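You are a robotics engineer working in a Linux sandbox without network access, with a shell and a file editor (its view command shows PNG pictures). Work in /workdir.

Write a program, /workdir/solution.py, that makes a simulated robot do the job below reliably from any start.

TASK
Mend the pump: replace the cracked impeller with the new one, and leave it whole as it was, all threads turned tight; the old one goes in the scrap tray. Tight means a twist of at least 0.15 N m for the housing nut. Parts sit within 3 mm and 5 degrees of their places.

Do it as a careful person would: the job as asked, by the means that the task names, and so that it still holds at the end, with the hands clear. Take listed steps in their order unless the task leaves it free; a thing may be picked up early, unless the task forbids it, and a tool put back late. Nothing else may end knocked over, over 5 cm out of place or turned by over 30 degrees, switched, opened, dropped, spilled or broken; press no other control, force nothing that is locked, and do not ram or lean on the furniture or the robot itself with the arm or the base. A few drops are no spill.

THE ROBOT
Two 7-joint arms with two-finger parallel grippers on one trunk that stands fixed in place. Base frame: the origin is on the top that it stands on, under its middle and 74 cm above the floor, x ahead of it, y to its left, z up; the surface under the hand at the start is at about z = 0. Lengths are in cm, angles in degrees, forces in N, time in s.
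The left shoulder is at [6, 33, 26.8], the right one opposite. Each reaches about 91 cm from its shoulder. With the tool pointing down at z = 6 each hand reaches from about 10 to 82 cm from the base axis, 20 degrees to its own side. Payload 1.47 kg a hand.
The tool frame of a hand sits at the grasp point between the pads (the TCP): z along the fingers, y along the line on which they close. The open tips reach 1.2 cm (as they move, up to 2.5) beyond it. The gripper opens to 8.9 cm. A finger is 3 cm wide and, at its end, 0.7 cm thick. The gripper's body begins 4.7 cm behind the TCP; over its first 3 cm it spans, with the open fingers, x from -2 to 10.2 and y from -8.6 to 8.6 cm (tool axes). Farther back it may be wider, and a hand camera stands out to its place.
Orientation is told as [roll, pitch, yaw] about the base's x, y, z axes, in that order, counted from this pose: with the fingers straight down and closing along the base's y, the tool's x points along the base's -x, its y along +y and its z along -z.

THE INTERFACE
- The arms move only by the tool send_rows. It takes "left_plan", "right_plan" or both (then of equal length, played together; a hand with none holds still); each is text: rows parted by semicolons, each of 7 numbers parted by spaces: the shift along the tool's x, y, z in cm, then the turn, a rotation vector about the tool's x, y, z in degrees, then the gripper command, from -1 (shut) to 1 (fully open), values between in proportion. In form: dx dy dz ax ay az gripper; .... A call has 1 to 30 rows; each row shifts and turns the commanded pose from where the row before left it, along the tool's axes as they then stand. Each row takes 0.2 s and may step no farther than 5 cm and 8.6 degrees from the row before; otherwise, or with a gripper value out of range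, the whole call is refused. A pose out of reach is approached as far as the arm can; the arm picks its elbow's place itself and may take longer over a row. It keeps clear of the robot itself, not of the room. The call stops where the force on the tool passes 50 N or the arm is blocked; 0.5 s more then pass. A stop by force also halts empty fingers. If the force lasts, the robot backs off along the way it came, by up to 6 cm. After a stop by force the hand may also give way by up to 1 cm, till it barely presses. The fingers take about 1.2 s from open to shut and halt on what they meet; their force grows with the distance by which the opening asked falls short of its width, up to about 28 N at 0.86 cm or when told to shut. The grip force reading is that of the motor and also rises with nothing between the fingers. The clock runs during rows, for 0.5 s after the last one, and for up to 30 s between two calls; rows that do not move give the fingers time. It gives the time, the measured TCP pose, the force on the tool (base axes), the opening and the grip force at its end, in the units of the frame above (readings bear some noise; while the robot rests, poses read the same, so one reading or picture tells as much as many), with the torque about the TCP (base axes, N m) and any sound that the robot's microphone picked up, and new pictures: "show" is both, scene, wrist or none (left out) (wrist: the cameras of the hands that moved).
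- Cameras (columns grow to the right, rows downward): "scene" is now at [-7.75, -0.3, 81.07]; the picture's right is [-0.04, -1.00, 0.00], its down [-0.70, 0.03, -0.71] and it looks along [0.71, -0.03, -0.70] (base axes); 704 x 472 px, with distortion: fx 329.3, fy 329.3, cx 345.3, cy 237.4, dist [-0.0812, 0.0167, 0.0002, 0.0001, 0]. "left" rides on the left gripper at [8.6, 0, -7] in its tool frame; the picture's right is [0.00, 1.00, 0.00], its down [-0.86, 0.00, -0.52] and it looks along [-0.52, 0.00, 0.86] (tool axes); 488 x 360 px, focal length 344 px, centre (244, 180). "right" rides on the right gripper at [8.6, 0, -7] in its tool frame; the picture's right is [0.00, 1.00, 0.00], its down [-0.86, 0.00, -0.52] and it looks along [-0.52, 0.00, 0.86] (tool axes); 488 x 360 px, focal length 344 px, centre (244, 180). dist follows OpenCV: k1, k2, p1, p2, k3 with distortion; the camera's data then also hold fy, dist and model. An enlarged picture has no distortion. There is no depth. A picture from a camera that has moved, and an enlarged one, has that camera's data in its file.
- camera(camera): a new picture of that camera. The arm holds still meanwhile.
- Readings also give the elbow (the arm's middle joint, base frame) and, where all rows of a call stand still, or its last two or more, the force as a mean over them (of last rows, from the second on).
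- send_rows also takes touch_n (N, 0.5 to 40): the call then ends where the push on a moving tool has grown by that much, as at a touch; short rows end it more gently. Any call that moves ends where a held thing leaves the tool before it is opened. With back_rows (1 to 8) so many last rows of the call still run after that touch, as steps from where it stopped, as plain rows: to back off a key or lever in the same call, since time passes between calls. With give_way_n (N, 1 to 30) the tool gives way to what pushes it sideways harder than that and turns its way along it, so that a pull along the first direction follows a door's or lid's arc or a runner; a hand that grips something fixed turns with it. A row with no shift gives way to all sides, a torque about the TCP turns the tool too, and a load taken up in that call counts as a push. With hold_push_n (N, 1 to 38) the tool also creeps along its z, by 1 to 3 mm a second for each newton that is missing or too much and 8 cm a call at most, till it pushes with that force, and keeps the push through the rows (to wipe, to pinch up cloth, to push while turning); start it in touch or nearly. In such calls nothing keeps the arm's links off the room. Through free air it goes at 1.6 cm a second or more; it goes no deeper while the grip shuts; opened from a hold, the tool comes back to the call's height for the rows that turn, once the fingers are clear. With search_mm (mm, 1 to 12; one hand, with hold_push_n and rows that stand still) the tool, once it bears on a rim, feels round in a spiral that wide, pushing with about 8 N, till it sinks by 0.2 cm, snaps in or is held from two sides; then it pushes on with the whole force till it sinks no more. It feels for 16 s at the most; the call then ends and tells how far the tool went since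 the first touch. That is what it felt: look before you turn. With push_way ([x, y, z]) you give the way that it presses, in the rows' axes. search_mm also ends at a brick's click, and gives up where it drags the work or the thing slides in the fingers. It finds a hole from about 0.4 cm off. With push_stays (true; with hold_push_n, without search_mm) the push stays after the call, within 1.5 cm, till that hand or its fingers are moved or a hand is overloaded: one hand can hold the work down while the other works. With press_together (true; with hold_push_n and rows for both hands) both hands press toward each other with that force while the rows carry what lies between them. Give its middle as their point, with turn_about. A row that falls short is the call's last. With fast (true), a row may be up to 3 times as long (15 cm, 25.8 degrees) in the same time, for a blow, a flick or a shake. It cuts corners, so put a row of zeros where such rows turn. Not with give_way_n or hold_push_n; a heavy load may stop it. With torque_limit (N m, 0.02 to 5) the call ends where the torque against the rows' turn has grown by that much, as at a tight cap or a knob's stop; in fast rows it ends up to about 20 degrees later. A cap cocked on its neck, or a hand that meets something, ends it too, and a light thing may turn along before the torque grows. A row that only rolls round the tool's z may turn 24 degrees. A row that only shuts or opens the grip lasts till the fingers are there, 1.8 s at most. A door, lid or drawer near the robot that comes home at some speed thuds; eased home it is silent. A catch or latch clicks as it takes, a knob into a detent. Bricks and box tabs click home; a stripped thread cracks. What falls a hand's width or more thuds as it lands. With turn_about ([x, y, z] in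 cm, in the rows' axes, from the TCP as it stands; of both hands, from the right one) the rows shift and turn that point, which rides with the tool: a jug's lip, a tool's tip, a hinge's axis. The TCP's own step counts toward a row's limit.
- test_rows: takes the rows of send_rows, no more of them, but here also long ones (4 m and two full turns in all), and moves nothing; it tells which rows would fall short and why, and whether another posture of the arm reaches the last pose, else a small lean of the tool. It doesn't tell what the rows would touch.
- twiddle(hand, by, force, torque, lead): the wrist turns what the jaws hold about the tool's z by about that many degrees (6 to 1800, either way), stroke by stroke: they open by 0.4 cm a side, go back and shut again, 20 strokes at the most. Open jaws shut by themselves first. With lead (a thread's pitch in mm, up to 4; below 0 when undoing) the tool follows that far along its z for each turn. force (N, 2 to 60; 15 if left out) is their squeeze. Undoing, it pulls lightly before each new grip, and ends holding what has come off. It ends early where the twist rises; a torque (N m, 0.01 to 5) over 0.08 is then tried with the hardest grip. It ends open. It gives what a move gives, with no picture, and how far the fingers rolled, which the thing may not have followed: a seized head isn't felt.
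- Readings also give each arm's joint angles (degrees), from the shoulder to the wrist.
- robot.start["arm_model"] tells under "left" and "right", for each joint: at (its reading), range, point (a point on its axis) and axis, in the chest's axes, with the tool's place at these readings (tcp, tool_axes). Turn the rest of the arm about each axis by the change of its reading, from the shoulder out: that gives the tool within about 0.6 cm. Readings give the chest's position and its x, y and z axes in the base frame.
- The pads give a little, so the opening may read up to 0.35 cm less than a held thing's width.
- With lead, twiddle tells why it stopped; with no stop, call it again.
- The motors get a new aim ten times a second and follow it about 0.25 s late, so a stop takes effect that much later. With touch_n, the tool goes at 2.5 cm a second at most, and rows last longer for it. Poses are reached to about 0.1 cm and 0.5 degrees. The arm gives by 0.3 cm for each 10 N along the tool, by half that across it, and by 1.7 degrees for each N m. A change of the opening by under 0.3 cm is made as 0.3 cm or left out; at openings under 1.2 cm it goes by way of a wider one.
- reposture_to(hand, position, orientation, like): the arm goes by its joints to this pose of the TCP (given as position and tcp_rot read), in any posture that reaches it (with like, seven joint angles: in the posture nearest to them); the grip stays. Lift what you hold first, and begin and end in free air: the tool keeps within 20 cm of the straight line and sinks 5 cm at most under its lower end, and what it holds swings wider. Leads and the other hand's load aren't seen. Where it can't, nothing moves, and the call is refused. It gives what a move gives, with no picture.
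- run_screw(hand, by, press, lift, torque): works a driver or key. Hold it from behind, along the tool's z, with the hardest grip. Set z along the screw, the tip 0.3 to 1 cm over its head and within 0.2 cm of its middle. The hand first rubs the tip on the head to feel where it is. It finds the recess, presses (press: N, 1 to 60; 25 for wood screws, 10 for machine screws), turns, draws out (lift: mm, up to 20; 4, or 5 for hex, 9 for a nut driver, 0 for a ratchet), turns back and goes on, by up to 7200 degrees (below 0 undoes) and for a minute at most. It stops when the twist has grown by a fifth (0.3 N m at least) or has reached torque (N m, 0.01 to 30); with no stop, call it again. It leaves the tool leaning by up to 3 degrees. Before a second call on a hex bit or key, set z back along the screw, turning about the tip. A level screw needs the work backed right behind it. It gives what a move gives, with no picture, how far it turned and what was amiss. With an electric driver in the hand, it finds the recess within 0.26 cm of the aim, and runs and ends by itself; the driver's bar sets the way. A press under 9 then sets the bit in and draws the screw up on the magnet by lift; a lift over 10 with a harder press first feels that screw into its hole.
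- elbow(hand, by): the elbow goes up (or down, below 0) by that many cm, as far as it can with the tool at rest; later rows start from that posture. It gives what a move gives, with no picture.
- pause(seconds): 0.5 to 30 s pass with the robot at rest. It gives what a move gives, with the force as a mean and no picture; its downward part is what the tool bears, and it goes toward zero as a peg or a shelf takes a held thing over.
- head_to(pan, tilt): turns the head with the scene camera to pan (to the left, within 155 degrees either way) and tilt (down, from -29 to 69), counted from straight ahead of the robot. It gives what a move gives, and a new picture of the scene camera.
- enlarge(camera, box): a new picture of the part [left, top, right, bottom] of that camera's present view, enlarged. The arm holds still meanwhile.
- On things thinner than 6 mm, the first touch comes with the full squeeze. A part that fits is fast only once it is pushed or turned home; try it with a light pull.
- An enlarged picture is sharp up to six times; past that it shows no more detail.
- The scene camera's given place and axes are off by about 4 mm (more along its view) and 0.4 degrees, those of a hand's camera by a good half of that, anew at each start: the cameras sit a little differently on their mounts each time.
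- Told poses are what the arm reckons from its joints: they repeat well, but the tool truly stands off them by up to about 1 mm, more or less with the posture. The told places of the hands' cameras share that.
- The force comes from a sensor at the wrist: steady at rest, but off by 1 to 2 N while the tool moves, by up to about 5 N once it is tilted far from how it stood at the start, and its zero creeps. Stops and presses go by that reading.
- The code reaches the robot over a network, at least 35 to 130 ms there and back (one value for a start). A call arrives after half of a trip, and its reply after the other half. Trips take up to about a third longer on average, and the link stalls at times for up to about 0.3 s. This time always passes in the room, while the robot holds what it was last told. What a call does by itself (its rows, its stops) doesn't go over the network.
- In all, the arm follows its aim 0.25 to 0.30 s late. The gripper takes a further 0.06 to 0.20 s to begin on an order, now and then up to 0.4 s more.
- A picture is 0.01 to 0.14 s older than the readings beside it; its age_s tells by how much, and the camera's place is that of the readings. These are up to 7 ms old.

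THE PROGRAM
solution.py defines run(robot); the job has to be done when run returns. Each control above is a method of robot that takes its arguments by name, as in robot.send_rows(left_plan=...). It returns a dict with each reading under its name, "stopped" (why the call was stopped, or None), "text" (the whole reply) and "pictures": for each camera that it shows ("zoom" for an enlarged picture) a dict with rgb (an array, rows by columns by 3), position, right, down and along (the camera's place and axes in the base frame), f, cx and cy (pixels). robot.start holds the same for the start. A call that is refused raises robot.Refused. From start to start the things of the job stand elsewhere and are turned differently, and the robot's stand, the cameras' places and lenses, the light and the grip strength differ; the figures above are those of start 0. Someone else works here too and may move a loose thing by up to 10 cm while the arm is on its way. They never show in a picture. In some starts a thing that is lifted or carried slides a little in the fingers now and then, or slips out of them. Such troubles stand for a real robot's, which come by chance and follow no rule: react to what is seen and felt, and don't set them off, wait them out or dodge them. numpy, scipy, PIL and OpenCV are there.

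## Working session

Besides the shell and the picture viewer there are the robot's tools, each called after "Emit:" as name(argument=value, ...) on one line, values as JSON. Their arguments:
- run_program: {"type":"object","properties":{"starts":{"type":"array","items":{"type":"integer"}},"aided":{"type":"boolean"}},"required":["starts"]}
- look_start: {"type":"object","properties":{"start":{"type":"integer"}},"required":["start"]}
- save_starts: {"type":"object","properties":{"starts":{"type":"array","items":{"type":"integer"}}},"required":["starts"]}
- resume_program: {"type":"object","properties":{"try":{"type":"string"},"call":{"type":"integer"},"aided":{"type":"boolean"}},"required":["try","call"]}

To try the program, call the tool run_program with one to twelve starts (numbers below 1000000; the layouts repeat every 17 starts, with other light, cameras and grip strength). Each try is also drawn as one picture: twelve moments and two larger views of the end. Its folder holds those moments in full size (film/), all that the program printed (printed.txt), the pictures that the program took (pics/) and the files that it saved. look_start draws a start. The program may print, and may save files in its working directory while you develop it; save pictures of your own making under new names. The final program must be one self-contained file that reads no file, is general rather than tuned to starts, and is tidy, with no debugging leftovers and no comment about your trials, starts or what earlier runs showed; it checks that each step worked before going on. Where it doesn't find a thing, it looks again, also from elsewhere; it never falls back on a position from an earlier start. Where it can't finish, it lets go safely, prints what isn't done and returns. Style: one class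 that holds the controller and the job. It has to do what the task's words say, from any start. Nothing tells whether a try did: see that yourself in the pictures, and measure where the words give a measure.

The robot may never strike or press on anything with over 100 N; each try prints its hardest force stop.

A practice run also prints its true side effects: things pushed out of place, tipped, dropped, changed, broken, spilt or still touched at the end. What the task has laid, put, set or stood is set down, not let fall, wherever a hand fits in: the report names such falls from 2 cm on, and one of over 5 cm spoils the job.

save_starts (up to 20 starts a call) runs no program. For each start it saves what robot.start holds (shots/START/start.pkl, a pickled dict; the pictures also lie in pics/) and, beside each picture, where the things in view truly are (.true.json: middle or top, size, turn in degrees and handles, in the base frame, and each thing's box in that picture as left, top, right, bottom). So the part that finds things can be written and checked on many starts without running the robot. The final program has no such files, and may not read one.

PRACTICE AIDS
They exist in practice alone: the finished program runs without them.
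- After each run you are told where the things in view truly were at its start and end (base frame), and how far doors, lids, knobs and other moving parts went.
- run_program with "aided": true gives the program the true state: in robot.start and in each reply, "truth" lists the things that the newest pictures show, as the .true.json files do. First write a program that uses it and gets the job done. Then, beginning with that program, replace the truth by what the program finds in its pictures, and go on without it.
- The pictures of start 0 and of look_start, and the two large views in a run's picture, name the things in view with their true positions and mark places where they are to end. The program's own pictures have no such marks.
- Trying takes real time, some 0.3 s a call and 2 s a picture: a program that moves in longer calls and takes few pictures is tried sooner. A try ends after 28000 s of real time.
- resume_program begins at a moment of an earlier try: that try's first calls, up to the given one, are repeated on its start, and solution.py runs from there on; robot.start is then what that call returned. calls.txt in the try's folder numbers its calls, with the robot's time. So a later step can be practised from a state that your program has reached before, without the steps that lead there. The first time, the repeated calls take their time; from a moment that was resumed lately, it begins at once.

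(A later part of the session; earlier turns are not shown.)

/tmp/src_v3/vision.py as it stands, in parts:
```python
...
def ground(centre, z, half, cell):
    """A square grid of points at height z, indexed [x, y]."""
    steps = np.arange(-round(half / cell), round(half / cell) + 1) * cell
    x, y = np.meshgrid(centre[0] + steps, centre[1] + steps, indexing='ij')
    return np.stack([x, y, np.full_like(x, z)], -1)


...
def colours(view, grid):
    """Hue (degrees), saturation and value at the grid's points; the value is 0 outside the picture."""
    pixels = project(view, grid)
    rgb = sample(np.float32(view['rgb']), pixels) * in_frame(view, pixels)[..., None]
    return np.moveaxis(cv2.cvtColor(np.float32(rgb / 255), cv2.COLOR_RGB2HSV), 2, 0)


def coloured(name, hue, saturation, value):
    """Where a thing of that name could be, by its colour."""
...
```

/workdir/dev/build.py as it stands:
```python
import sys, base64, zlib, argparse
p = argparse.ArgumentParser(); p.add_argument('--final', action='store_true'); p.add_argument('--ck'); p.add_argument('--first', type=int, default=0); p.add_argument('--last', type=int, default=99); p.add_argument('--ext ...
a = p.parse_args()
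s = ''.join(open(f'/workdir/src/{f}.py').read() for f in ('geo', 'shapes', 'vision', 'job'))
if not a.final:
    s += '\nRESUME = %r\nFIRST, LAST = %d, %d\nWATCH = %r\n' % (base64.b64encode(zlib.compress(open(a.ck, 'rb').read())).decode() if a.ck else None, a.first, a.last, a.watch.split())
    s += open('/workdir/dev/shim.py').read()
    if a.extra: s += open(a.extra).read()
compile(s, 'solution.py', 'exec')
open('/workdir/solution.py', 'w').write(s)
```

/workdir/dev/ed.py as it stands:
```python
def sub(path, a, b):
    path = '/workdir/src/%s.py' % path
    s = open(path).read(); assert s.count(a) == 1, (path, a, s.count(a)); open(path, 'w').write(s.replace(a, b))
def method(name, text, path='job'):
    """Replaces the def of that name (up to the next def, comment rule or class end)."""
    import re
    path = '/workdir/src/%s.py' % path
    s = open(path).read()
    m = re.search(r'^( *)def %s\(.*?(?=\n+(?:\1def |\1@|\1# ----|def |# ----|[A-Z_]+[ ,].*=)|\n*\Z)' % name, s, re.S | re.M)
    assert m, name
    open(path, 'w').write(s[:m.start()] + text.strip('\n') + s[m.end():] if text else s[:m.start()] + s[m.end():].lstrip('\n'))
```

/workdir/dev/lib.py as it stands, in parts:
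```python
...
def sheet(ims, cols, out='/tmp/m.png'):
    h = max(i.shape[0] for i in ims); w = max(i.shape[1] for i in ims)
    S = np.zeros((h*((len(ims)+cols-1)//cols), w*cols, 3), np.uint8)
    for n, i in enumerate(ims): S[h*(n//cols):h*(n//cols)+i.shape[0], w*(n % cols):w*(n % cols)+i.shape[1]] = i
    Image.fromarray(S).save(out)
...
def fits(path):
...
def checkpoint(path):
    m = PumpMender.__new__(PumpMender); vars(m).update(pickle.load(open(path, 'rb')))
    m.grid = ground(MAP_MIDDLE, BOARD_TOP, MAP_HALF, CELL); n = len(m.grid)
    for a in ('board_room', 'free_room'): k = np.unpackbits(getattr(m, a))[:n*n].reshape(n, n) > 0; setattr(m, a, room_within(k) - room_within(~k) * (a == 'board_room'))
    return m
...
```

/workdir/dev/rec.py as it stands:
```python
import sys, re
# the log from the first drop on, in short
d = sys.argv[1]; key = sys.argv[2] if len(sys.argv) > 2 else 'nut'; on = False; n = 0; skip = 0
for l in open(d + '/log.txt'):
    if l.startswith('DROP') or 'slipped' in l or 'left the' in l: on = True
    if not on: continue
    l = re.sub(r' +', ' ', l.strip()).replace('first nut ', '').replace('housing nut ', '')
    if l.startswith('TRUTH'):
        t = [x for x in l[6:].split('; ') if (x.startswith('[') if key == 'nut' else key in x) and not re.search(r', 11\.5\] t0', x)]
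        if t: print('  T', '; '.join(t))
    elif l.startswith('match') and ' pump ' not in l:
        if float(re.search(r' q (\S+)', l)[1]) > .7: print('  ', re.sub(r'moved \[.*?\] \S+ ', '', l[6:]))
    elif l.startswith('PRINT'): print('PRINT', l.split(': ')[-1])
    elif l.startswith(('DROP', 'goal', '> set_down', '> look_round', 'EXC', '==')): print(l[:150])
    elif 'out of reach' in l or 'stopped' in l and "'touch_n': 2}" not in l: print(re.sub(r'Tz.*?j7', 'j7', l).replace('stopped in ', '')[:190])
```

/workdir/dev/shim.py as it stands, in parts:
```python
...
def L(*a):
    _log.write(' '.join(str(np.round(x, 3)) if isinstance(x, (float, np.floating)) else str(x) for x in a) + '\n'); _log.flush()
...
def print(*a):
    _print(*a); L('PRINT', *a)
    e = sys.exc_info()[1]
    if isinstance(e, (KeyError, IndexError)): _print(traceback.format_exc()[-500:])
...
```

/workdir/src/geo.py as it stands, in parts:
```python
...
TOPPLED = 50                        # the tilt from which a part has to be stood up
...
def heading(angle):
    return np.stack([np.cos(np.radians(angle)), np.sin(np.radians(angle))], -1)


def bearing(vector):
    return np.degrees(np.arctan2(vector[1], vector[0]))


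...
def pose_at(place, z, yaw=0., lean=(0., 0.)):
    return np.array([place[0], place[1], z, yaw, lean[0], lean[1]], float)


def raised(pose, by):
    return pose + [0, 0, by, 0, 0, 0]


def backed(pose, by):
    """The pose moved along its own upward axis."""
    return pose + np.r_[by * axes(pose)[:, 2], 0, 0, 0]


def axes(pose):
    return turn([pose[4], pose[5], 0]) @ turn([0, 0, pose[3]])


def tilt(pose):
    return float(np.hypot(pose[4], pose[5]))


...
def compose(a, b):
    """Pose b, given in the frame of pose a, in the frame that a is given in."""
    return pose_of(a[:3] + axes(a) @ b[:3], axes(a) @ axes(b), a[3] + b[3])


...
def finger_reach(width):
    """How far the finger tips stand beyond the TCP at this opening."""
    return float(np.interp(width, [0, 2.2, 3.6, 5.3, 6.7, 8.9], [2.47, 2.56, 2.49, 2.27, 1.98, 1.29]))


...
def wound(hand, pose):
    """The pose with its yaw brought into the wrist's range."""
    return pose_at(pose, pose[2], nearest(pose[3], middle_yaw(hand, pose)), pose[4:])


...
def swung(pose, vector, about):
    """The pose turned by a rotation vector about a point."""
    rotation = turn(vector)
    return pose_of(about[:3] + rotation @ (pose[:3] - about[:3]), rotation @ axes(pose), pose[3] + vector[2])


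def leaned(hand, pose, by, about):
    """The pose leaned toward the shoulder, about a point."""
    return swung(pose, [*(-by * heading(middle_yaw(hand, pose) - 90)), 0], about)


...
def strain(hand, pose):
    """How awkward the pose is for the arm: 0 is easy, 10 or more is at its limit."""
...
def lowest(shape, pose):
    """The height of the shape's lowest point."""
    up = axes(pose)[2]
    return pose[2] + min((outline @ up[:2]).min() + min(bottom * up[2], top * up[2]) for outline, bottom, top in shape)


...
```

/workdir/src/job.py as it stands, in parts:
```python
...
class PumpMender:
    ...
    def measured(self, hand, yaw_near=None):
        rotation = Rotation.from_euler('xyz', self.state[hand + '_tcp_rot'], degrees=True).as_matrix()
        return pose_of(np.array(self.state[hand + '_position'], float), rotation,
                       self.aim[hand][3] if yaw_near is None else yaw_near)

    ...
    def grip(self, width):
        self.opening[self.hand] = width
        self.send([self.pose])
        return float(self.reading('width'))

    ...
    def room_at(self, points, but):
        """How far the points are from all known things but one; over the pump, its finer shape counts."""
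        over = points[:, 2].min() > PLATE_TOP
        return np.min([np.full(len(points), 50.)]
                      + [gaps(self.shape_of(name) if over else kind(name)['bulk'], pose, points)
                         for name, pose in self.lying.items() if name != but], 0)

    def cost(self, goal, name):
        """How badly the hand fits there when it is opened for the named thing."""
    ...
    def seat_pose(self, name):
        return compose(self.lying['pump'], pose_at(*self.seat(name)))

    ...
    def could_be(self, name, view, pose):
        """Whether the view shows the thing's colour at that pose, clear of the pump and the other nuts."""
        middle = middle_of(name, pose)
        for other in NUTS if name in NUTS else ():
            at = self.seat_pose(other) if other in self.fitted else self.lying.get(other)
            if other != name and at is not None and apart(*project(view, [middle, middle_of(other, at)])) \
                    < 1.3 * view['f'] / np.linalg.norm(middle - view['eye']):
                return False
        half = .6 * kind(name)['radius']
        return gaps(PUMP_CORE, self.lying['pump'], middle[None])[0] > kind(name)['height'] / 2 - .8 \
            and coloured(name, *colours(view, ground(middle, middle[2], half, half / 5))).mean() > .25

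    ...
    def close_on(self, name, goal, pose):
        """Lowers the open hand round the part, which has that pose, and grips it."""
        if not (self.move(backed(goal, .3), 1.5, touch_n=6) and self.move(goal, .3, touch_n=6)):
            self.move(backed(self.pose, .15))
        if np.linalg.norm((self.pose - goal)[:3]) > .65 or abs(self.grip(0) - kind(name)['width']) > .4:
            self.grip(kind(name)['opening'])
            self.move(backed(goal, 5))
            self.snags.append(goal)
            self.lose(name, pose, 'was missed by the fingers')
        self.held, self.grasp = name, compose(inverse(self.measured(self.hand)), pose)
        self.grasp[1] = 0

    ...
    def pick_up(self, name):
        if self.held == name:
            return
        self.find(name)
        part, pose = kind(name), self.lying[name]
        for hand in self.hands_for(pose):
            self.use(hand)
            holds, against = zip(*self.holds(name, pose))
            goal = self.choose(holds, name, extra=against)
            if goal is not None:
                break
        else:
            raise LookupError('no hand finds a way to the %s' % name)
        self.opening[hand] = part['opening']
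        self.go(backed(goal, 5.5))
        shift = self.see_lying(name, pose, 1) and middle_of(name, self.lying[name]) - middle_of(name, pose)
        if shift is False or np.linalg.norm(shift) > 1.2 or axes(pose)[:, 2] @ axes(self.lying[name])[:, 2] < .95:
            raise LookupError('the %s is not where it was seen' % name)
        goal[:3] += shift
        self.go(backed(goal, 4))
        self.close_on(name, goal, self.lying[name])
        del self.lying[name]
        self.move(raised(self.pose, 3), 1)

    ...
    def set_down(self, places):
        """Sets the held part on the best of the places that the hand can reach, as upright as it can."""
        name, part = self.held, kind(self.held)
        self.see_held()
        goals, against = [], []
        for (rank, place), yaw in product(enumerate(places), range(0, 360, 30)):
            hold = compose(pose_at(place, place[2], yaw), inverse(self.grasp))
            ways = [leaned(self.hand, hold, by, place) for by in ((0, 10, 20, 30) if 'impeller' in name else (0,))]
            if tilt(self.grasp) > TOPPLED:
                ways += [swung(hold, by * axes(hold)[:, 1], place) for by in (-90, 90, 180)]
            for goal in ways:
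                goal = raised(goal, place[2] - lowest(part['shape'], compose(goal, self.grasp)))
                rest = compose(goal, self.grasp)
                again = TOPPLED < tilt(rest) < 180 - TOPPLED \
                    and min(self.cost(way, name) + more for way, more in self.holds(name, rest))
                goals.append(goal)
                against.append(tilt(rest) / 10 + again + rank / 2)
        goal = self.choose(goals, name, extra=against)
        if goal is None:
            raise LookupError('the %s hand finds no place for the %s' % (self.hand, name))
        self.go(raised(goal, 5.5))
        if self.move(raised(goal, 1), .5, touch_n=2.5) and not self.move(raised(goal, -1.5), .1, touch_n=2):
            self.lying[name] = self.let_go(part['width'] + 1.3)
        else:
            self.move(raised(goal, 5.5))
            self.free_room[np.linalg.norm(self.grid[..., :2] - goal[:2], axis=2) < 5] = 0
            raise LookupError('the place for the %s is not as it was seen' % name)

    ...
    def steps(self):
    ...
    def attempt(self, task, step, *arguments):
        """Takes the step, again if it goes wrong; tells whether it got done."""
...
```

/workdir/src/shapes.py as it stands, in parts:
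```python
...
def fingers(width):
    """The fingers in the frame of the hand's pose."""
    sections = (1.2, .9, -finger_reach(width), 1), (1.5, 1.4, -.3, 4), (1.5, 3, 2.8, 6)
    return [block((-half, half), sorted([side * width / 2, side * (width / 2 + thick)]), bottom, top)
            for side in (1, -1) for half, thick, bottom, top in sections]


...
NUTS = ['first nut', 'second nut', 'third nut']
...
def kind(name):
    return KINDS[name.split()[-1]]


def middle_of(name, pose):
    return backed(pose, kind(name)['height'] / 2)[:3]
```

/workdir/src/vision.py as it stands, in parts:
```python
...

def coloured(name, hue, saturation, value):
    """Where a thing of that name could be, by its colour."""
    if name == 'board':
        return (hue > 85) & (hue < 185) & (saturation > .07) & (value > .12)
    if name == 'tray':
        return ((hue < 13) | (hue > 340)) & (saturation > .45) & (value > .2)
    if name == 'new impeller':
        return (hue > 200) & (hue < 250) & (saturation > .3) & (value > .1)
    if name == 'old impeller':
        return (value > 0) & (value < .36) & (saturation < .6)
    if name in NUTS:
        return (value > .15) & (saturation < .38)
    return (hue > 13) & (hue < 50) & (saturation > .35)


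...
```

```bash
cd /workdir && cat dev/lib.py | sed -n 1,66p; awk '/== step 10/,0' runs/033_start142/log.txt | grep "match\|PRINT\|goal\|TOUCH" | sed -E 's/ +/ /g' | cut -c1-170 | head -40; awk '/== step 10/,/== step 11/' runs/033_start139/log.txt | grep "match\|PRINT\|goal" | sed -E 's/ +/ /g' | cut -c1-170 | head -20
```

```text
import json, glob, time, sys, os
from PIL import Image
for _f in ('geo', 'shapes', 'vision'):
    exec(compile(open(f'/workdir/src/{_f}.py').read(), f'/workdir/src/{_f}.py', 'exec'))
np.set_printoptions(precision=3, suppress=True, linewidth=160)
def load(path):
    c = json.load(open(path.replace('.png', '.json')))
    c['rgb'] = np.array(Image.open(path).convert('RGB'))
    return c
def draw(view, shape, pose, k=2, img=None, colour=(255, 0, 255)):
    im = cv2.resize(view['rgb'], None, fx=k, fy=k, interpolation=cv2.INTER_CUBIC) if img is None else img
    p, _ = seen_edges(view, shape, pose)
    for u, v in project(view, p @ axes(pose).T + pose[:3]) * k:
        cv2.circle(im, (int((u-.5)*8), int((v-.5)*8)), 7, colour, -1, cv2.LINE_AA, 3)
    return im
def sheet(ims, cols, out='/tmp/m.png'):
    h = max(i.shape[0] for i in ims); w = max(i.shape[1] for i in ims)
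    S = np.zeros((h*((len(ims)+cols-1)//cols), w*cols, 3), np.uint8)
    for n, i in enumerate(ims): S[h*(n//cols):h*(n//cols)+i.shape[0], w*(n % cols):w*(n % cols)+i.shape[1]] = i
    Image.fromarray(S).save(out)
def audit(cases, names=None):
    """cases: (view, shape, pose). Per prism and rim: radial and height offsets of the picture's edges."""
    acc = {}
    for v, S, p in cases:
        m = edge_marks(v, S, p, .12)
        if m is None: continue
        pts, px, ac, w = m
        R = axes(p); f = lambda q: ((project(v, q @ R.T + p[:3]) - px)*ac).sum(1)
        r0 = f(pts)
        for k, (o, b, t) in enumerate(S):
            side = np.roll(o, -1, 0)-o; L = np.linalg.norm(side, axis=1); n = side[:, ::-1]*[1, -1]/L[:, None]
            d = pts[:, :2] @ n.T - (n*o).sum(1); on = np.abs(d.max(1)) < 1e-4
            N = np.c_[n[d.argmax(1)], np.zeros(len(pts))]
            for tag, sel in (('top', np.abs(pts[:, 2]-t+.01) < 1e-4), ('bot', (np.abs(pts[:, 2]-b-.01) < 1e-4) & (t > b)), ('sil', (pts[:, 2] > b+.02) & (pts[:, 2] < t-.02))):
                i = on & sel
                if i.any(): acc.setdefault((names[k] if names else k, tag), []).append(np.c_[r0, (f(pts+.01*N)-r0)*100, (f(pts+[0, 0, .01])-r0)*100, w][i])
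    for key, a in acc.items():
        a = np.vstack(a); x = np.zeros(2)
        for _ in range(10):
            w = a[:, 3]/(1+((a[:, 0]+a[:, 1:3] @ x)/.03)**2)
            x = -np.linalg.solve(a[:, 1:3].T*w @ a[:, 1:3]+np.eye(2)*.05, a[:, 1:3].T @ (w*a[:, 0]))
        print(key, len(a), 'dr %.3f dz %.3f' % tuple(x), 'inl %.2f w %.2f' % (np.mean((np.abs(a[:, 0]+a[:, 1:3] @ x) < .04) & (a[:, 3] > 0)), a[:, 3].mean()))
import pickle
def fits(path):
    out = []
    with open(path + '/fits.pkl', 'rb') as f:
        while True:
            try: d = pickle.load(f)
            except EOFError: return out
            v = d['view']; v['rgb'] = cv2.imdecode(v['jpg'], 1)
            v['image'] = cv2.GaussianBlur(np.sqrt(np.float32(v['rgb']) + 10), (0, 0), .8)
            out.append(d)
exec(compile(open('/workdir/src/job.py').read(), '/workdir/src/job.py', 'exec'))
def checkpoint(path):
    m = PumpMender.__new__(PumpMender); vars(m).update(pickle.load(open(path, 'rb')))
    m.grid = ground(MAP_MIDDLE, BOARD_TOP, MAP_HALF, CELL); n = len(m.grid)
    for a in ('board_room', 'free_room'): k = np.unpackbits(getattr(m, a))[:n*n].reshape(n, n) > 0; setattr(m, a, room_within(k) - room_within(~k) * (a == 'board_room'))
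    return m
def mapof(m, spots=(), k=3):
    im = np.zeros((*m.free_room.shape, 3), np.uint8); im[m.free_room > 0] = (150, 120, 80); im[m.board_room > 0] = (60, 110, 80)
    im = cv2.resize(im[::-1, ::-1], None, fx=k, fy=k, interpolation=cv2.INTER_NEAREST)
    P = lambda p: (int((m.grid[-1, -1, 1] - p[1]) / CELL * k), int((m.grid[-1, -1, 0] - p[0]) / CELL * k))
    for n, p in m.lying.items(): cv2.circle(im, P(p), int(kind(n)['radius'] / CELL * k), (255, 255, 255), 1)
    for h in SIDE: cv2.circle(im, P(shoulder(h)), int(8 / CELL * k), (200, 200, 255), 2)
    for i, p in enumerate(spots): cv2.putText(im, str(i), P(p), 0, .4, (255, 255, 0))
    return im[120:, 100:-100]
 goal [ 34.01 -7.04 15.87 120. 0. 0. ] cost 0.0
 match 469 third nut r 3 [ 34.05 -6.97 0.87 270.05 -0.01 -0.2 ] q 0.96 moved [0.04 0.07 0. ] 0.0s n 1
 goal [ 34.04 -6.97 3.97 110.05 -0.01 -0.2 ] cost 0.244
 match 470 third nut r 1 [ 34.05 -6.97 0.87 270.05 -0.01 -0.2 ] q 0.00 moved [0. 0. 0.] 0.0s n 1
 match 471 third nut r 1 [ 34.78 -7.95 1.61 269.51 -52.13 -37.13] q 0.56 moved [ 0.72 -0.96 0.69] 0.3s n 34
PRINT To screw the third nut tight: the third nut is not where it was seen.
 goal [34.05 -6.97 15.87 60. 0. 0. ] cost 0.0
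 match 472 third nut r 3 [ 34.04 -6.97 0.87 269.38 -0.01 -0.2 ] q 0.93 moved [-0.01 -0. 0. ] 0.0s n 1
 match 473 third nut r 3 [ 34.02 -6.99 0.92 270.61 0. 0. ] q 0.95 moved [-0.02 -0. 0. ] 0.4s n 34
 goal [ 34.03 -6.97 3.97 -10.62 -0.01 -0.2 ] cost 0.02
 match 474 third nut r 1 [ 34.05 -6.98 0.87 268. -0.02 -0.2 ] q 0.96 moved [ 0.01 -0.01 0. ] 0.0s n 1
PRINT To screw the third nut tight: the third nut was missed by the fingers.
 goal [34.05 -6.98 15.87 30. 0. 0. ] cost 0.0
 match 475 third nut r 3 [ 31.1 -5.8 0.87 270.65 -0.01 -0.2 ] q 0.27 moved [-2.95 1.18 0. ] 0.0s n 1
 match 476 third nut r 3 [ 30.53 -4.98 2. 269.47 38.04 81.57] q 0.44 moved [-3.49 2.01 1.08] 0.7s n 34
 goal [ 34.05 -6.98 15.87 180. 0. 0. ] cost 0.0
 match 477 third nut r 3 [ 32.32 -5. 0.87 265.64 -0.03 -0.2 ] q 0.25 moved [-1.73 1.98 0. ] 0.0s n 1
 match 478 third nut r 3 [ 32.3 -5.97 1.61 272.19 -48.89 -41.3 ] q 0.49 moved [-1.76 1.01 0.69] 0.6s n 34
 match 479 third nut r 2.6 [30.97 -3.89 0.9 0. 0. 0. ] q 0.00 moved [0. 0. 0.] 0.0s n 1
 match 480 third nut r 2.6 [ 30.33 -5.61 2.01 0.75 -51.28 -38.29] q 0.58 moved [-0.64 -1.71 1.09] 0.8s n 68
 match 481 third nut r 2.6 [38.18 1.92 0.9 0.12 0. 0. ] q 0.95 moved [-0.18 -0.65 0. ] 0.0s n 1
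 match 482 third nut r 2.6 [25.86 -1.61 0.9 -0. 0. 0. ] q 0.63 moved [-1.31 -0.32 0. ] 0.0s n 1
 match 483 third nut r 2.6 [ 24.78 -2.36 2.4 0.52 -25.42 86.34] q 0.78 moved [-2.39 -1.05 1.48] 0.9s n 68
 match 484 third nut r 2.6 [-2.44 2.18 0. -1.78 0. 0. ] q 0.37 moved [ 1.14 -0.61 0. ] 0.0s n 1
 match 485 third nut r 2.6 [ -4.98 4.3 1.1 -0.08 66.43 -60.72] q 0.61 moved [-1.43 1.52 1.08] 0.6s n 34
 match 486 third nut r 2.6 [15.1 4.61 0.9 -1.37 0. 0. ] q 0.57 moved [ 0.21 -0.02 0. ] 0.0s n 1
 match 487 third nut r 2.6 [ 15.11 5.47 1.61 -10.76 62.3 14.66] q 0.60 moved [0.22 0.86 0.69] 0.6s n 34
 goal [38.18 1.92 14.9 90. 0. 0. ] cost 0.0
 match 488 third nut r 2 [38.18 1.92 0.9 0.12 0. 0. ] q 0.00 moved [0. 0. 0.] 0.0s n 1
 match 489 third nut r 2 [38.18 1.91 0.92 0.12 0. 0. ] q 0.00 moved [0. 0. 0.] 0.3s n 34
 goal [ 38.18 1.92 14.9 270. 0. 0. ] cost 0.0
 match 490 third nut r 2 [38.05 2.01 0.9 -1.57 0. 0. ] q 0.94 moved [-0.13 0.09 0. ] 0.0s n 1
 goal [38.05 2.01 4. 18.43 0. 0. ] cost 0.0
 match 491 third nut r 1 [38.05 2.01 0.9 -1.57 0. 0. ] q 0.00 moved [0. 0. 0.] 0.0s n 1
 match 492 third nut r 1 [ 39.15 2.34 1.61 -0.79 20.6 -60.59] q 0.72 moved [1.12 0.34 0.69] 0.5s n 34
PRINT To screw the third nut tight: the third nut is not where it was seen.
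 goal [38.05 2.01 15.9 0. 0. 0. ] cost 0.0
 match 493 third nut r 3 [38.05 2.01 0.9 -1.57 0. 0. ] q 0.00 moved [0. 0. 0.] 0.0s n 1
 match 494 third nut r 3 [39.94 1.22 1.61 -5.71 -2.07 63.97] q 0.22 moved [ 1.91 -0.79 0.69] 0.4s n 34
 goal [ 38.05 2.01 15.9 120. 0. 0. ] cost 1.25
 goal [ 17.96 0.99 15.83 120. 0. 0. ] cost 0.017
 match 69 third nut r 3 [ 17.99 1.06 0.83 239.01 0.06 0.07] q 0.90 moved [0.03 0.06 0. ] 0.0s n 1
 match 70 third nut r 3 [ 18.01 1.02 0.92 238.6 0. 0. ] q 0.89 moved [0.03 0.06 0. ] 0.9s n 34
 goal [ 18. 1.05 3.93 119.01 0.06 0.07] cost 0.033
 match 71 third nut r 1 [ 17.99 1.06 0.83 239.01 0.06 0.07] q 0.00 moved [0. 0. 0.] 0.0s n 1
 match 72 third nut r 1 [ 17.38 -0.4 1.61 242.57 -61.65 -17.18] q 0.46 moved [-0.64 -1.41 0.69] 0.3s n 34
PRINT To screw the third nut tight: the third nut is not where it was seen.
 goal [ 17.99 1.06 15.83 120. 0. 0. ] cost 0.017
 match 73 third nut r 3 [ 17.99 1.06 0.83 236.35 0.06 0.07] q 0.88 moved [-0. 0.01 0. ] 0.0s n 1
 match 74 third nut r 3 [ 18.01 1.03 0.92 236.97 0. 0. ] q 0.89 moved [-0. 0. 0.] 0.7s n 34
 goal [ 17.99 1.06 3.93 116.35 0.06 0.07] cost 0.061
 match 75 third nut r 1 [ 17.99 1.06 0.83 236.35 0.06 0.07] q 0.00 moved [0. 0. 0.] 0.0s n 1
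 match 76 third nut r 1 [ 17.37 2.47 2. 237.91 83. 34.79] q 0.52 moved [-0.64 1.46 1.08] 0.4s n 34
PRINT To screw the third nut tight: the third nut is not where it was seen.
 goal [ 17.99 1.06 15.83 180. 0. 0. ] cost 0.0
 match 77 third nut r 3 [ 17.97 1. 0.83 237.14 0.06 0.07] q 0.96 moved [-0.02 -0.06 0. ] 0.0s n 1
 goal [ 17.97 1. 3.93 237.14 0.06 0.07] cost 0.009
 match 78 third nut r 1 [ 17.97 0.99 0.83 239.69 0.06 0.08] q 1.00 moved [ 0. -0.02 0. ] 0.0s n 1
 match 79 third nut r 0.8 [ 17.98 1.09 3.79 242.38 1.17 -0.69] q 0.93 moved [0.03 0.07 0.07] 0.0s n 3
 goal [ 23.61 -24.07 13.7 159.98 0. 0. ] cost 0.0
```

```bash
cd /workdir && python3 dev/rec.py runs/033_start156 | cut -c1-200 | sed -n '/== step 8/,$p' | head -50
```

```text
== step 8 run the down call 478 clock 719.2
goal [ 38.01 -19.03 15.87 90. 0. 0. ] cost 0.0
   55 r 3 [ 37.96 -19.03 0.87 59.83 0.22 -0.02] q 0.97 n 1
goal [ 37.96 -19.05 3.97 59.83 0.22 -0.02] cost 0.342
   56 r 1 [ 37.98 -19.04 0.87 59.53 0.22 -0.02] q 0.99 n 1
  T [37.9, -19.1, 4.9] t0 y-171.0
   57 r 0.8 [ 37.92 -19.13 3.94 61.35 -1.52 0.87] q 0.98 n 3
goal [ 30.53 -19.76 13.7 120.28 0. 0. ] cost 0.0
498 send 742.5 l [31.41, -18.63, 21.08] [-0.2, 0.0, 88.0] F [-0.5, 0.1, -0.4] j7 -34.9 foot 7.44 ['heard: thud', 'row 9 (left hand): the held thing left the tool; the commanded pose is now t
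PRINT the slipped out of the fingers.
goal [ 30.53 -19.76 13.7 90.28 0. 0. ] cost 0.0
  T [33.8, -17.3, 2.0] t90 y-154.0
goal [ 31.43 -18.73 15.9 90. 0. 0. ] cost 0.0
   61 r 3 [ 34.21 -18.18 2. 84.5 -80.88 -39.48] q 0.98 n 136
goal None cost
goal [ 34.34 -18.44 3.82 -243.98 26.96 13.16] cost 22.3
   68 r 1 [ 34.34 -18.22 2. 84.48 -80.89 -39.45] q 0.97 n 1
538 send 800.5 r [34.98, -19.25, 5.37] [0.2, -29.8, 116.1] F [1.4, 0.7, 0.4] j7 40.1 {'touch_n': 6} ['row 3 (right hand): TOUCH']
PRINT the was missed by the fingers.
goal [ 34.34 -18.22 17. 150. 0. 0. ] cost 0.0
   69 r 3 [ 34.22 -18.22 2. 84.51 -80.87 -39.49] q 0.94 n 1
goal None cost
goal None cost
PRINT no hand finds a way to the first nut.
goal [ 30.52 -19.7 13.7 -29.83 0. 0. ] cost 0.0
goal [ 34.22 -18.22 17. 0. 0. 0. ] cost 0.0
   72 r 3 [ 34.14 -18.19 2. 85.56 -80.14 -40.96] q 0.87 n 1
   73 r 3 [ 34.19 -18.17 2. 79.98 -80.02 -41.19] q 0.88 n 170
goal None cost
goal None cost
PRINT no hand finds a way to the first nut.
goal [ 30.49 -19.78 13.7 210.45 0. 0. ] cost 0.0
goal [ 34.14 -18.19 17. 150. 0. 0. ] cost 0.0
   76 r 3 [ 34.23 -18.17 2. 83.98 -81.23 -38.75] q 0.94 n 1
goal None cost
goal None cost
PRINT no hand finds a way to the first nut.
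goal [ 34.23 -18.17 17. 90. 0. 0. ] cost 0.0
   77 r 3 [ 34.23 -18.19 2. 85.95 -79.85 -41.52] q 0.96 n 1
goal None cost
goal None cost
PRINT no hand finds a way to the first nut.
goal [ 34.23 -18.19 17. 150. 0. 0. ] cost 0.0
   78 r 3 [ 34.21 -18.2 2. 83.86 -81.32 -38.57] q 0.96 n 1
goal None cost
goal None cost
PRINT no hand finds a way to the first nut.
goal [ 34.21 -18.2 17. 60. 0. 0. ] cost 0.0
   79 r 3 [ 34.21 -18.17 2. 84.95 -80.56 -40.12] q 0.93 n 1
   80 r 3 [ 34.21 -18.16 2. 81.55 -78.37 -44.25] q 0.88 n 68
```

```bash
cd /workdir && cat > /tmp/v.py <<'EOF'
exec(open('/workdir/dev/lib.py').read())
ims=[]
for run, ns in (('033_start142',(46,53,470,474,491,493)),('033_start139',(71,78)),('033_start156',(61,68,69,79))):
    F={d['n']:d for d in fits('runs/'+run)}
    for n in ns:
        d=F[n]; v=d['view']; p=d['pose']; mid=middle_of(d['name'],p); half=.72
        h,s,val=colours(v, ground(mid, mid[2], half, half/5))
        print(run,n,'q%.2f'%d['q'],'hue',np.percentile(h,[25,50,75]).round(),'sat',np.percentile(s,[25,50,75]).round(2),'val',np.percentile(val,[25,50,75]).round(2), coloured(d['name'],h,s,val).mean().round(2))
        ims.append(cv2.resize(v['rgb'],(366,270)))
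sheet(ims,4)
EOF
python3 /tmp/v.py
```

```text
033_start142 46 q0.00 hue [31. 32. 59.] sat [0.34 0.41 0.43] val [0.29 0.33 0.35] 0.26
033_start142 53 q0.99 hue [31. 32. 57.] sat [0.35 0.42 0.44] val [0.29 0.32 0.33] 0.29
033_start142 470 q0.00 hue [29. 30. 52.] sat [0.34 0.46 0.48] val [0.29 0.34 0.38] 0.24
033_start142 474 q0.96 hue [31. 31. 43.] sat [0.18 0.19 0.24] val [0.26 0.71 0.74] 0.88
033_start142 491 q0.00 hue [29. 30. 46.] sat [0.38 0.42 0.44] val [0.25 0.41 0.43] 0.2
033_start142 493 q0.00 hue [31. 31. 35.] sat [0.43 0.46 0.47] val [0.29 0.36 0.37] 0.11
033_start139 71 q0.00 hue [27. 28. 46.] sat [0.34 0.43 0.45] val [0.25 0.33 0.36] 0.23
033_start139 78 q1.00 hue [25. 27. 42.] sat [0.28 0.31 0.35] val [0.31 0.42 0.51] 0.83
033_start156 61 q0.98 hue [24. 29. 33.] sat [0.13 0.19 0.33] val [0.36 0.51 0.75] 0.81
033_start156 68 q0.97 hue [ 48. 136. 148.] sat [0.13 0.16 0.17] val [0.39 0.41 0.42] 0.96
033_start156 69 q0.94 hue [28. 31. 38.] sat [0.13 0.18 0.26] val [0.4  0.54 0.84] 0.9
033_start156 79 q0.93 hue [25. 29. 31.] sat [0.17 0.26 0.43] val [0.32 0.48 0.68] 0.69
```

View /tmp/m.png

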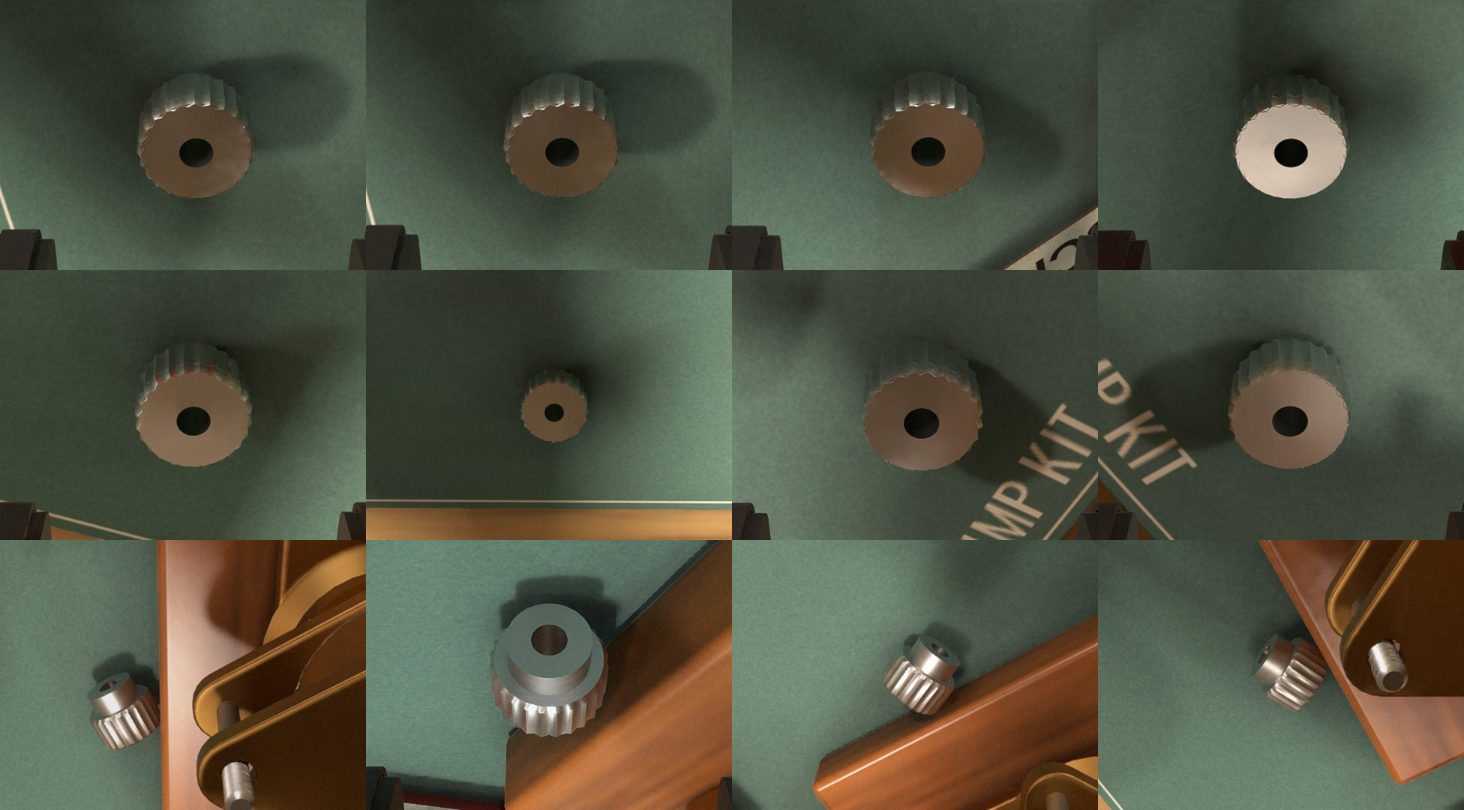

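```bash
cd /workdir && cat > /tmp/v.py <<'EOF'
exec(open('/workdir/dev/lib.py').read())
out=[]
for p in sorted(glob.glob('shots/*/pics/000_*.png')):
    if 'scene' in p: continue
    h,s,v=np.moveaxis(cv2.cvtColor(np.float32(np.array(Image.open(p).convert('RGB'))/255),cv2.COLOR_RGB2HSV),2,0)
    m=(h>24)&(h<45)&(v>.2)&(s>.3)
    if m.mean()>.15: out.append(np.percentile(s[m],[10,50]))
out=np.array(out); print(len(out), np.percentile(out,[0,10,50,90],axis=0))
EOF
python3 /tmp/v.py; grep -n "slipped" -B3 -A3 runs/033_start156/log.txt | sed -E 's/ +/ /g' | cut -c1-160 | tail -8; sed -n '495,502p' runs/033_start156/calls.txt | cut -c1-150
```

```text
34 [[0.319 0.434]
 [0.348 0.474]
 [0.392 0.516]
 [0.467 0.562]]
--
615- goal [ 30.53 -19.76 13.7 120.28 0. 0. ] cost 0.0
616-> see_pump 120.277
617- 498 send 742.5 l [31.41, -18.63, 21.08] [-0.2, 0.0, 88.0] F [-0.5, 0.1, -0.4] Tz 0.02 w 0.0 j7 -34.9 foot 7.44 ['heard: thud', 'stopped in row 9 (left hand
618:PRINT To run the first nut down: the first nut slipped out of the fingers.
619-> put_on first nut 1.7 0.75
620-> pick_up first nut
621-> find first nut
495 740.0 s enlarge
496 740.1 s test_rows
497 740.3 s test_rows
498 742.5 s send_rows
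499 742.7 s test_rows
500 742.8 s test_rows
501 744.6 s send_rows
502 744.8 s enlarge
```

```bash
cd /workdir && cat > /tmp/e.py <<'EOF'
exec(open('/workdir/dev/ed.py').read())
sub('vision', '''def coloured(name, hue, saturation, value):
    """Where a thing of that name could be, by its colour."""''', '''def coloured(name, hue, saturation, value, mirroring=False):
    """Where a thing of that name could be, by its colour; a nut's polished top may be mirroring the room."""''')
sub('vision', "(saturation < .38)", "(saturation < (.55 if mirroring else .38))")
sub('job', "half, half / 5))).mean() > .25", "half, half / 5)), True).mean() > .25")
sub('job', "tight = np.maximum(1.2 - self.room_at(points, name), 0) ** 2 \\", "tight = 3 * np.maximum(1.2 - self.room_at(points, name), 0) ** 2 \\")
method('holds', '''
    def holds(self, name, pose, rough=False):
        """Poses of the hand round the lying part, each with what speaks against it. Rough ones, from any
        side or by the fingers' edge, will do to get a nut out of a corner."""
        hand, part, holds = self.hand, kind(name), []
        waist, floor = backed(pose, part['waist'])[:3], lowest(part['shape'], pose) + .1

        def aslant(yaw, by):
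            hold = pose_at(waist, waist[2] + finger_reach(part['width']) - .35 * part['width'], yaw)
            return swung(hold, [*(by * heading(yaw + 90)), 0], waist)

        if tilt(pose) < TOPPLED:
            for yaw in range(0, 360, 45 if 'impeller' in name else 20):
                hold = pose_at((0, 0), part['grip'], yaw)
                at_seat = strain(hand, wound(hand, compose(self.seat_pose(name), hold)))
                holds += [(leaned(hand, compose(pose, hold), by, waist),
                           abs(by) / 10 + at_seat * (name == 'housing' and hand == self.worker))
                          for by in range(-30, 31, 10)]
        else:
            # Leaned far enough toward the part's top, the hand can give it a quarter turn as it sets it down.
            for top in [bearing(axes(pose)[:, 2])] if tilt(pose) < 180 - TOPPLED else range(0, 360, 30):
                holds += [(aslant(top, 60), 0), (aslant(top + 180, -30), 0)]
                holds += [(aslant(top + back, by), 10 + abs(self.veer) / 20)
                          for back, by in ((0, 0), (0, -30), (180, 0), (180, 30))]
        if rough:
            holds += [(aslant(yaw, by), 14 + abs(by) / 20) for yaw in range(0, 360, 15) for by in (-20, 0, 25, 50)]
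            holds += [(compose(hold, pose_at((x, 0), 0)), against + 4) for hold, against in holds for x in (-.8, .8)]
        return [(wound(hand, raised(hold, max(0, floor - lowest(fingers(part['width']), hold)))), against)
                for hold, against in holds]
''')
sub('job', "zip(*self.holds(name, pose))", "zip(*self.holds(name, pose, name in NUTS))")
sub('job', "place) for by in (-90, 90, 180)]\n", "place) for by in (-90, 90, 180)]\n                ways.append(pose_at(place, place[2], yaw))\n")
sub('job', '''        if np.linalg.norm((self.pose - goal)[:3]) > .65 or abs(self.grip(0) - kind(name)['width']) > .4:''',
'''        play = .4 if tilt(pose) < TOPPLED else .8
        if np.linalg.norm((self.pose - goal)[:3]) > .65 or abs(self.grip(0) - kind(name)['width']) > play:''')
EOF
python3 /tmp/e.py && cat > /tmp/v.py <<'EOF'
exec(open('/workdir/dev/lib.py').read())
m=checkpoint('runs/033_start156/ck08.pkl'); m.veer=0
pose=np.array([34.21,-18.18,2.,84.5,-80.88,-39.48]); m.lying['first nut']=pose
t=time.time(); H=m.holds('first nut',pose,True); c=np.array([m.cost(h,'first nut') for h,_ in H]); a=np.array([x for _,x in H]); print(len(H),time.time()-t)
for k in np.argsort(c+a)[:8]: print(H[k][0],c[k].round(1),a[k])
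m=checkpoint('runs/033_start156/ck06.pkl'); m.veer=0
pose=np.array([18.66,-7.51,.84,3.15,.17,.33]); m.lying['new impeller']=pose
H=m.holds('new impeller',pose); c=np.array([m.cost(h,'new impeller') for h,_ in H]); a=np.array([x for _,x in H])
for k in np.argsort(c+a)[:8]: print(H[k][0],c[k].round(1),a[k])
EOF
python3 /tmp/v.py
```

```text
306 0.32028675079345703
[ 34.44  -17.012   3.79  180.      0.      0.   ] 4.5 18.0
[ 34.412 -16.805   3.79  195.      0.      0.   ] 8.4 18.0
[ 33.64  -17.012   3.79  180.      0.      0.   ] 16.4 14.0
[ 34.412 -17.219   3.79  165.      0.      0.   ] 13.1 18.0
[ 35.004 -17.012   3.816 180.      0.     20.   ] 13.2 19.0
[ 33.64  -17.012   3.79  195.      0.      0.   ] 19.3 14.0
[ 35.121 -17.012   3.828  -0.      0.     25.   ] 14.8 19.25
[ 34.957 -17.365   3.816 165.      5.176  19.319] 15.1 19.0
[ 18.595  -7.261   3.803 228.127  -9.374  -2.654] 1.2 1.0
[ 18.675  -7.518   3.49  183.15    0.17    0.33 ] 3.1 0.0
[ 18.595  -7.261   3.812 183.127  -9.374  -2.654] 2.9 1.0
[ 18.517  -7.012   4.285 228.103 -18.919  -5.636] 2.0 2.0
[ 18.517  -7.012   4.302 183.103 -18.919  -5.636] 2.2 2.0
[18.595 -7.261  3.803 48.127 -9.374 -2.654] 3.8 1.0
[ 18.444  -6.777   4.31  138.079 -28.465  -8.615] 3.0 3.0
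[ 18.444  -6.777   4.665 228.079 -28.465  -8.615] 3.7 3.0
```

```bash
cd /workdir && cat > /tmp/x.py <<'EOF'
def DRIVE(m):
    m.aim['left'] = m.measured('left', 88); m.opening['left'] = 0
    m.lying['first nut'] = pose_at((31.4, -18.6), 10.6)
    L('DROP')
    m.attempt(*m.steps()[8])
EOF
python3 dev/build.py --ck runs/033_start156/ck08.pkl --extra /tmp/x.py
```

```text
(no output)
```

Emit:
resume_program(try="033_start156", call=498, aided=true)

```text
start 156: the program ran to its end; ended at 1165 s after 264 calls; force stops 0; side effects: none; picture: runs/034_start156/film.png
truly, at the start (base frame, cm): impeller middle [18.7, -7.6, 2.0], turned 93.0 degrees; pump housing middle [27.2, -20.0, 9.9], turned -90.0 degrees; housing nut middle [30.6, -20.0, 11.5], turned -90.0 degrees; housing nut middle [23.7, -16.0, 11.5], turned -90.0 degrees; housing nut middle [23.7, -24.0, 11.5], turned -90.0 degrees; scrap tray top [30.8, -2.4, 1.3], turned 5.0 degrees; scrap tray middle [30.8, -2.4, 2.3], turned 5.0 degrees; water pump body middle [26.0, -20.0, 6.4], turned -90.0 degrees; water pump leaflet middle [55.2, 7.9, 13.3], turned -91.0 degrees; water pump kit board middle [28.0, -20.0, 0.5], turned -90.0 degrees; striped t-shirt middle [56.8, -33.0, 3.9], its own corners (two of the hem, then the upper outer ends) [[64.9, -33.5, 0.6], [57.3, -35.3, 0.5], [55.2, -23.2, 0.5], [62.9, -40.3, 0.7]], the middle of its top edge [47.8, -27.7, 0.5], 17% lying open; white washing basket middle [57.7, -32.0, 4.5], turned -90.0 degrees
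truly, at the end (base frame, cm): pump housing middle [27.0, -19.7, 9.9], turned -90.0 degrees; housing nut middle [30.5, -19.8, 11.6], turned -11.0 degrees; housing nut middle [37.9, -25.0, 1.9], turned -156.0 degrees; housing nut middle [16.0, 1.1, 1.9], turned 24.0 degrees; cracked impeller middle [30.7, -2.3, 2.4], turned -151.0 degrees; scrap tray top [30.8, -2.4, 1.3], turned 5.0 degrees; water pump body middle [25.9, -19.8, 6.4], turned -90.0 degrees; water pump kit board middle [28.0, -20.0, 0.5], turned -90.0 degrees; scrap tray middle [30.8, -2.4, 2.3], turned 5.0 degrees; striped t-shirt middle [56.8, -33.0, 3.9], its own corners (two of the hem, then the upper outer ends) [[64.9, -33.5, 0.6], [57.3, -35.3, 0.5], [55.2, -23.2, 0.5], [62.9, -40.3, 0.7]], the middle of its top edge [47.8, -27.7, 0.5], 17% lying open; white washing basket middle [57.7, -32.0, 4.5], turned -90.0 degrees; water pump leaflet middle [55.2, 7.9, 13.3], turned -91.0 degrees
To run the first nut down: the first nut is not where it was seen.
To run the first nut down: the place for the first nut is not as it was seen.
end 1164.6
```

```bash
cd /workdir; python3 dev/rec.py runs/034_start156 | cut -c1-200 | head -70
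```

```text
DROP
goal [ 30.53 -19.76 13.7 120.28 0. 0. ] cost 0.0
  T [33.8, -17.3, 2.0] t90 y-154.0; [37.9, -25.0, 1.9] t0 y-156.0; [16.0, 1.1, 1.9] t0 y24.0
goal [ 31.4 -18.6 25.6 120. 0. 0. ] cost 0.0
goal [ 31.4 -18.6 25.6 240. 0. 0. ] cost 0.0
> look_round first nut
   10 r 2.6 [30.68 -2.91 2.4 9.61 55.46 70.88] q 0.81 n 68
goal [30.68 -2.91 16.4 30. 0. 0. ] cost 0.0
   18 r 2 [29.63 -1.69 2.4 9.71 66.41 60.75] q 0.84 n 68
goal [ 30.68 -2.91 16.4 150. 0. 0. ] cost 0.0
   20 r 2 [31.7 -1.57 1.61 8.51 58.95 24.91] q 0.82 n 68
   22 r 2.6 [ 32.45 -17.81 1.61 -0.43 -31.59 55.66] q 0.81 n 170
   24 r 2.6 [ 32.19 -1.67 2. -3.5 2.81 -89.96] q 0.76 n 68
   26 r 2.6 [31.32 -2.11 2. 5.66 31.98 84.13] q 0.81 n 68
   30 r 2.6 [ 28.83 -9.18 2.01 -5.51 -63.59 -7.23] q 0.86 n 102
goal [28.83 -9.18 16.01 60. 0. 0. ] cost 0.0
   32 r 2 [ 29.06 -10.01 3.61 -0.31 -63.55 7.57] q 0.75 n 102
goal [ 28.83 -9.18 16.01 180. 0. 0. ] cost 0.0
   34 r 2 [30.33 -6.87 2. -4.97 90. 0.86] q 0.76 n 102
goal [ 31.32 -2.11 16. 180. 0. 0. ] cost 0.0
   36 r 2 [ 31.24 -3.29 2.01 8.4 -29.31 -56.9 ] q 0.77 n 68
goal [31.32 -2.11 16. 60. 0. 0. ] cost 0.0
   38 r 2 [ 31.15 -3.05 1.61 4.9 -62.42 14.14] q 0.83 n 68
goal [ 32.45 -17.81 15.61 60. 0. 0. ] cost 0.044
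   39 r 2 [ 32.35 -18.56 1.61 -1.16 -30.87 56.06] q 0.80 n 1
   40 r 2 [ 29.93 -20.81 9.91 -0.83 -31.61 55.65] q 0.85 n 170
goal [ 31.73 -19.79 12.12 209.59 -14.82 26.09] cost 16.017
   42 r 1 [ 26.82 -21.4 8.6 2.94 81.6 37.97] q 0.76 n 136
PRINT the is not where it was seen.
goal [ 30.54 -19.74 13.7 90.26 0. 0. ] cost 0.0
goal [ 29.93 -20.81 24.91 90. 0. 0. ] cost 0.0
   46 r 3 [ 32.77 -17.25 1.61 -2.44 -4.9 63.81] q 0.77 n 170
goal [ 29.93 -20.81 24.91 -30. 0. 0. ] cost 0.039
> look_round first nut
   49 r 2.6 [ 34.16 -17.07 0.9 5.36 0. 0. ] q 0.73 n 1
   50 r 2.6 [ 34.22 -18.14 2. -5.39 -80.63 -39.98] q 0.90 n 102
goal [ 34.22 -18.14 16. 150. 0. 0. ] cost 0.0
   59 r 2 [ 34.24 -18.18 2. -5.97 -81.03 -39.17] q 0.97 n 1
goal [ 34.47 -17.01 3.79 180. 0. 0. ] cost 4.369
   60 r 1 [ 34.21 -18.21 2. -6.07 -81.1 -39.02] q 0.99 n 1
  T [33.8, -17.0, 5.0] t90 y179.0
   61 r 0.8 [ 33.26 -16.26 4.21 -5.38 -81.85 -41.73] q 0.98 n 3
> set_down
   62 r 0.8 [ 31.41 -15.78 2.29 -6.12 -84.76 -42.83] q 0.89 n 3
goal [ 20. -7. 6.71 240. 0. 0. ] cost 0.0
PRINT the place for the is not as it was seen.
  T [19.7, -7.6, 10.4] t90 y-121.0
   63 r 0.8 [ 17. -9.5 7.07 51.19 -6.78 -93.99] q 0.94 n 3
> set_down
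   64 r 0.8 [ 18.53 -7.61 9.92 44.75 -17.67 -91.97] q 0.71 n 3
goal [ 20. 7. 4.45 120. 0. 0. ] cost 1.916
goal [ 20.25 8.49 16.49 180. 0. 0. ] cost 0.338
  T [19.7, 7.5, 2.0] t90 y120.0
   66 r 3 [ 18.84 7.06 2. -82.62 -44.44 78.26] q 0.98 n 34
goal [ 20.75 8.14 3.82 209.59 -14.81 26.09] cost 3.15
   67 r 1 [ 18.85 6.99 2. -81.5 -45.96 77.38] q 1.00 n 1
  T [19.7, 7.5, 5.0] t90 y120.0
   68 r 0.8 [ 18.82 7.02 4.99 -86.21 -44.41 79.65] q 1.00 n 3
> set_down
  T [19.7, 7.5, 4.9] t90 y120.0
   69 r 0.8 [ 18.83 7. 4.99 -86.86 -45.4 79.76] q 1.00 n 3
goal [ 21.04 8.61 3.11 56.54 -51.69 34.01] cost 6.635
goal [ 19.98 7.03 16.23 150. 0. 0. ] cost 0.032
  T [19.9, 7.0, 1.9] t0 y-56.0
   70 r 3 [ 20. 6.94 1.23 -238.95 -0.16 0.17] q 0.99 n 1
goal [ 20.01 6.95 4.33 201.05 -0.16 0.17] cost 0.045
   71 r 1 [ 20.05 7.08 1.23 -236.41 -0.17 0.16] q 0.96 n 1
  T [19.8, 7.1, 4.9] t1 y-56.0
   72 r 0.8 [ 19.88 7.05 3.94 -238.26 0.29 -1.86] q 0.98 n 3
goal [ 30.53 -19.75 13.7 160.27 0. 0. ] cost 0.0
```

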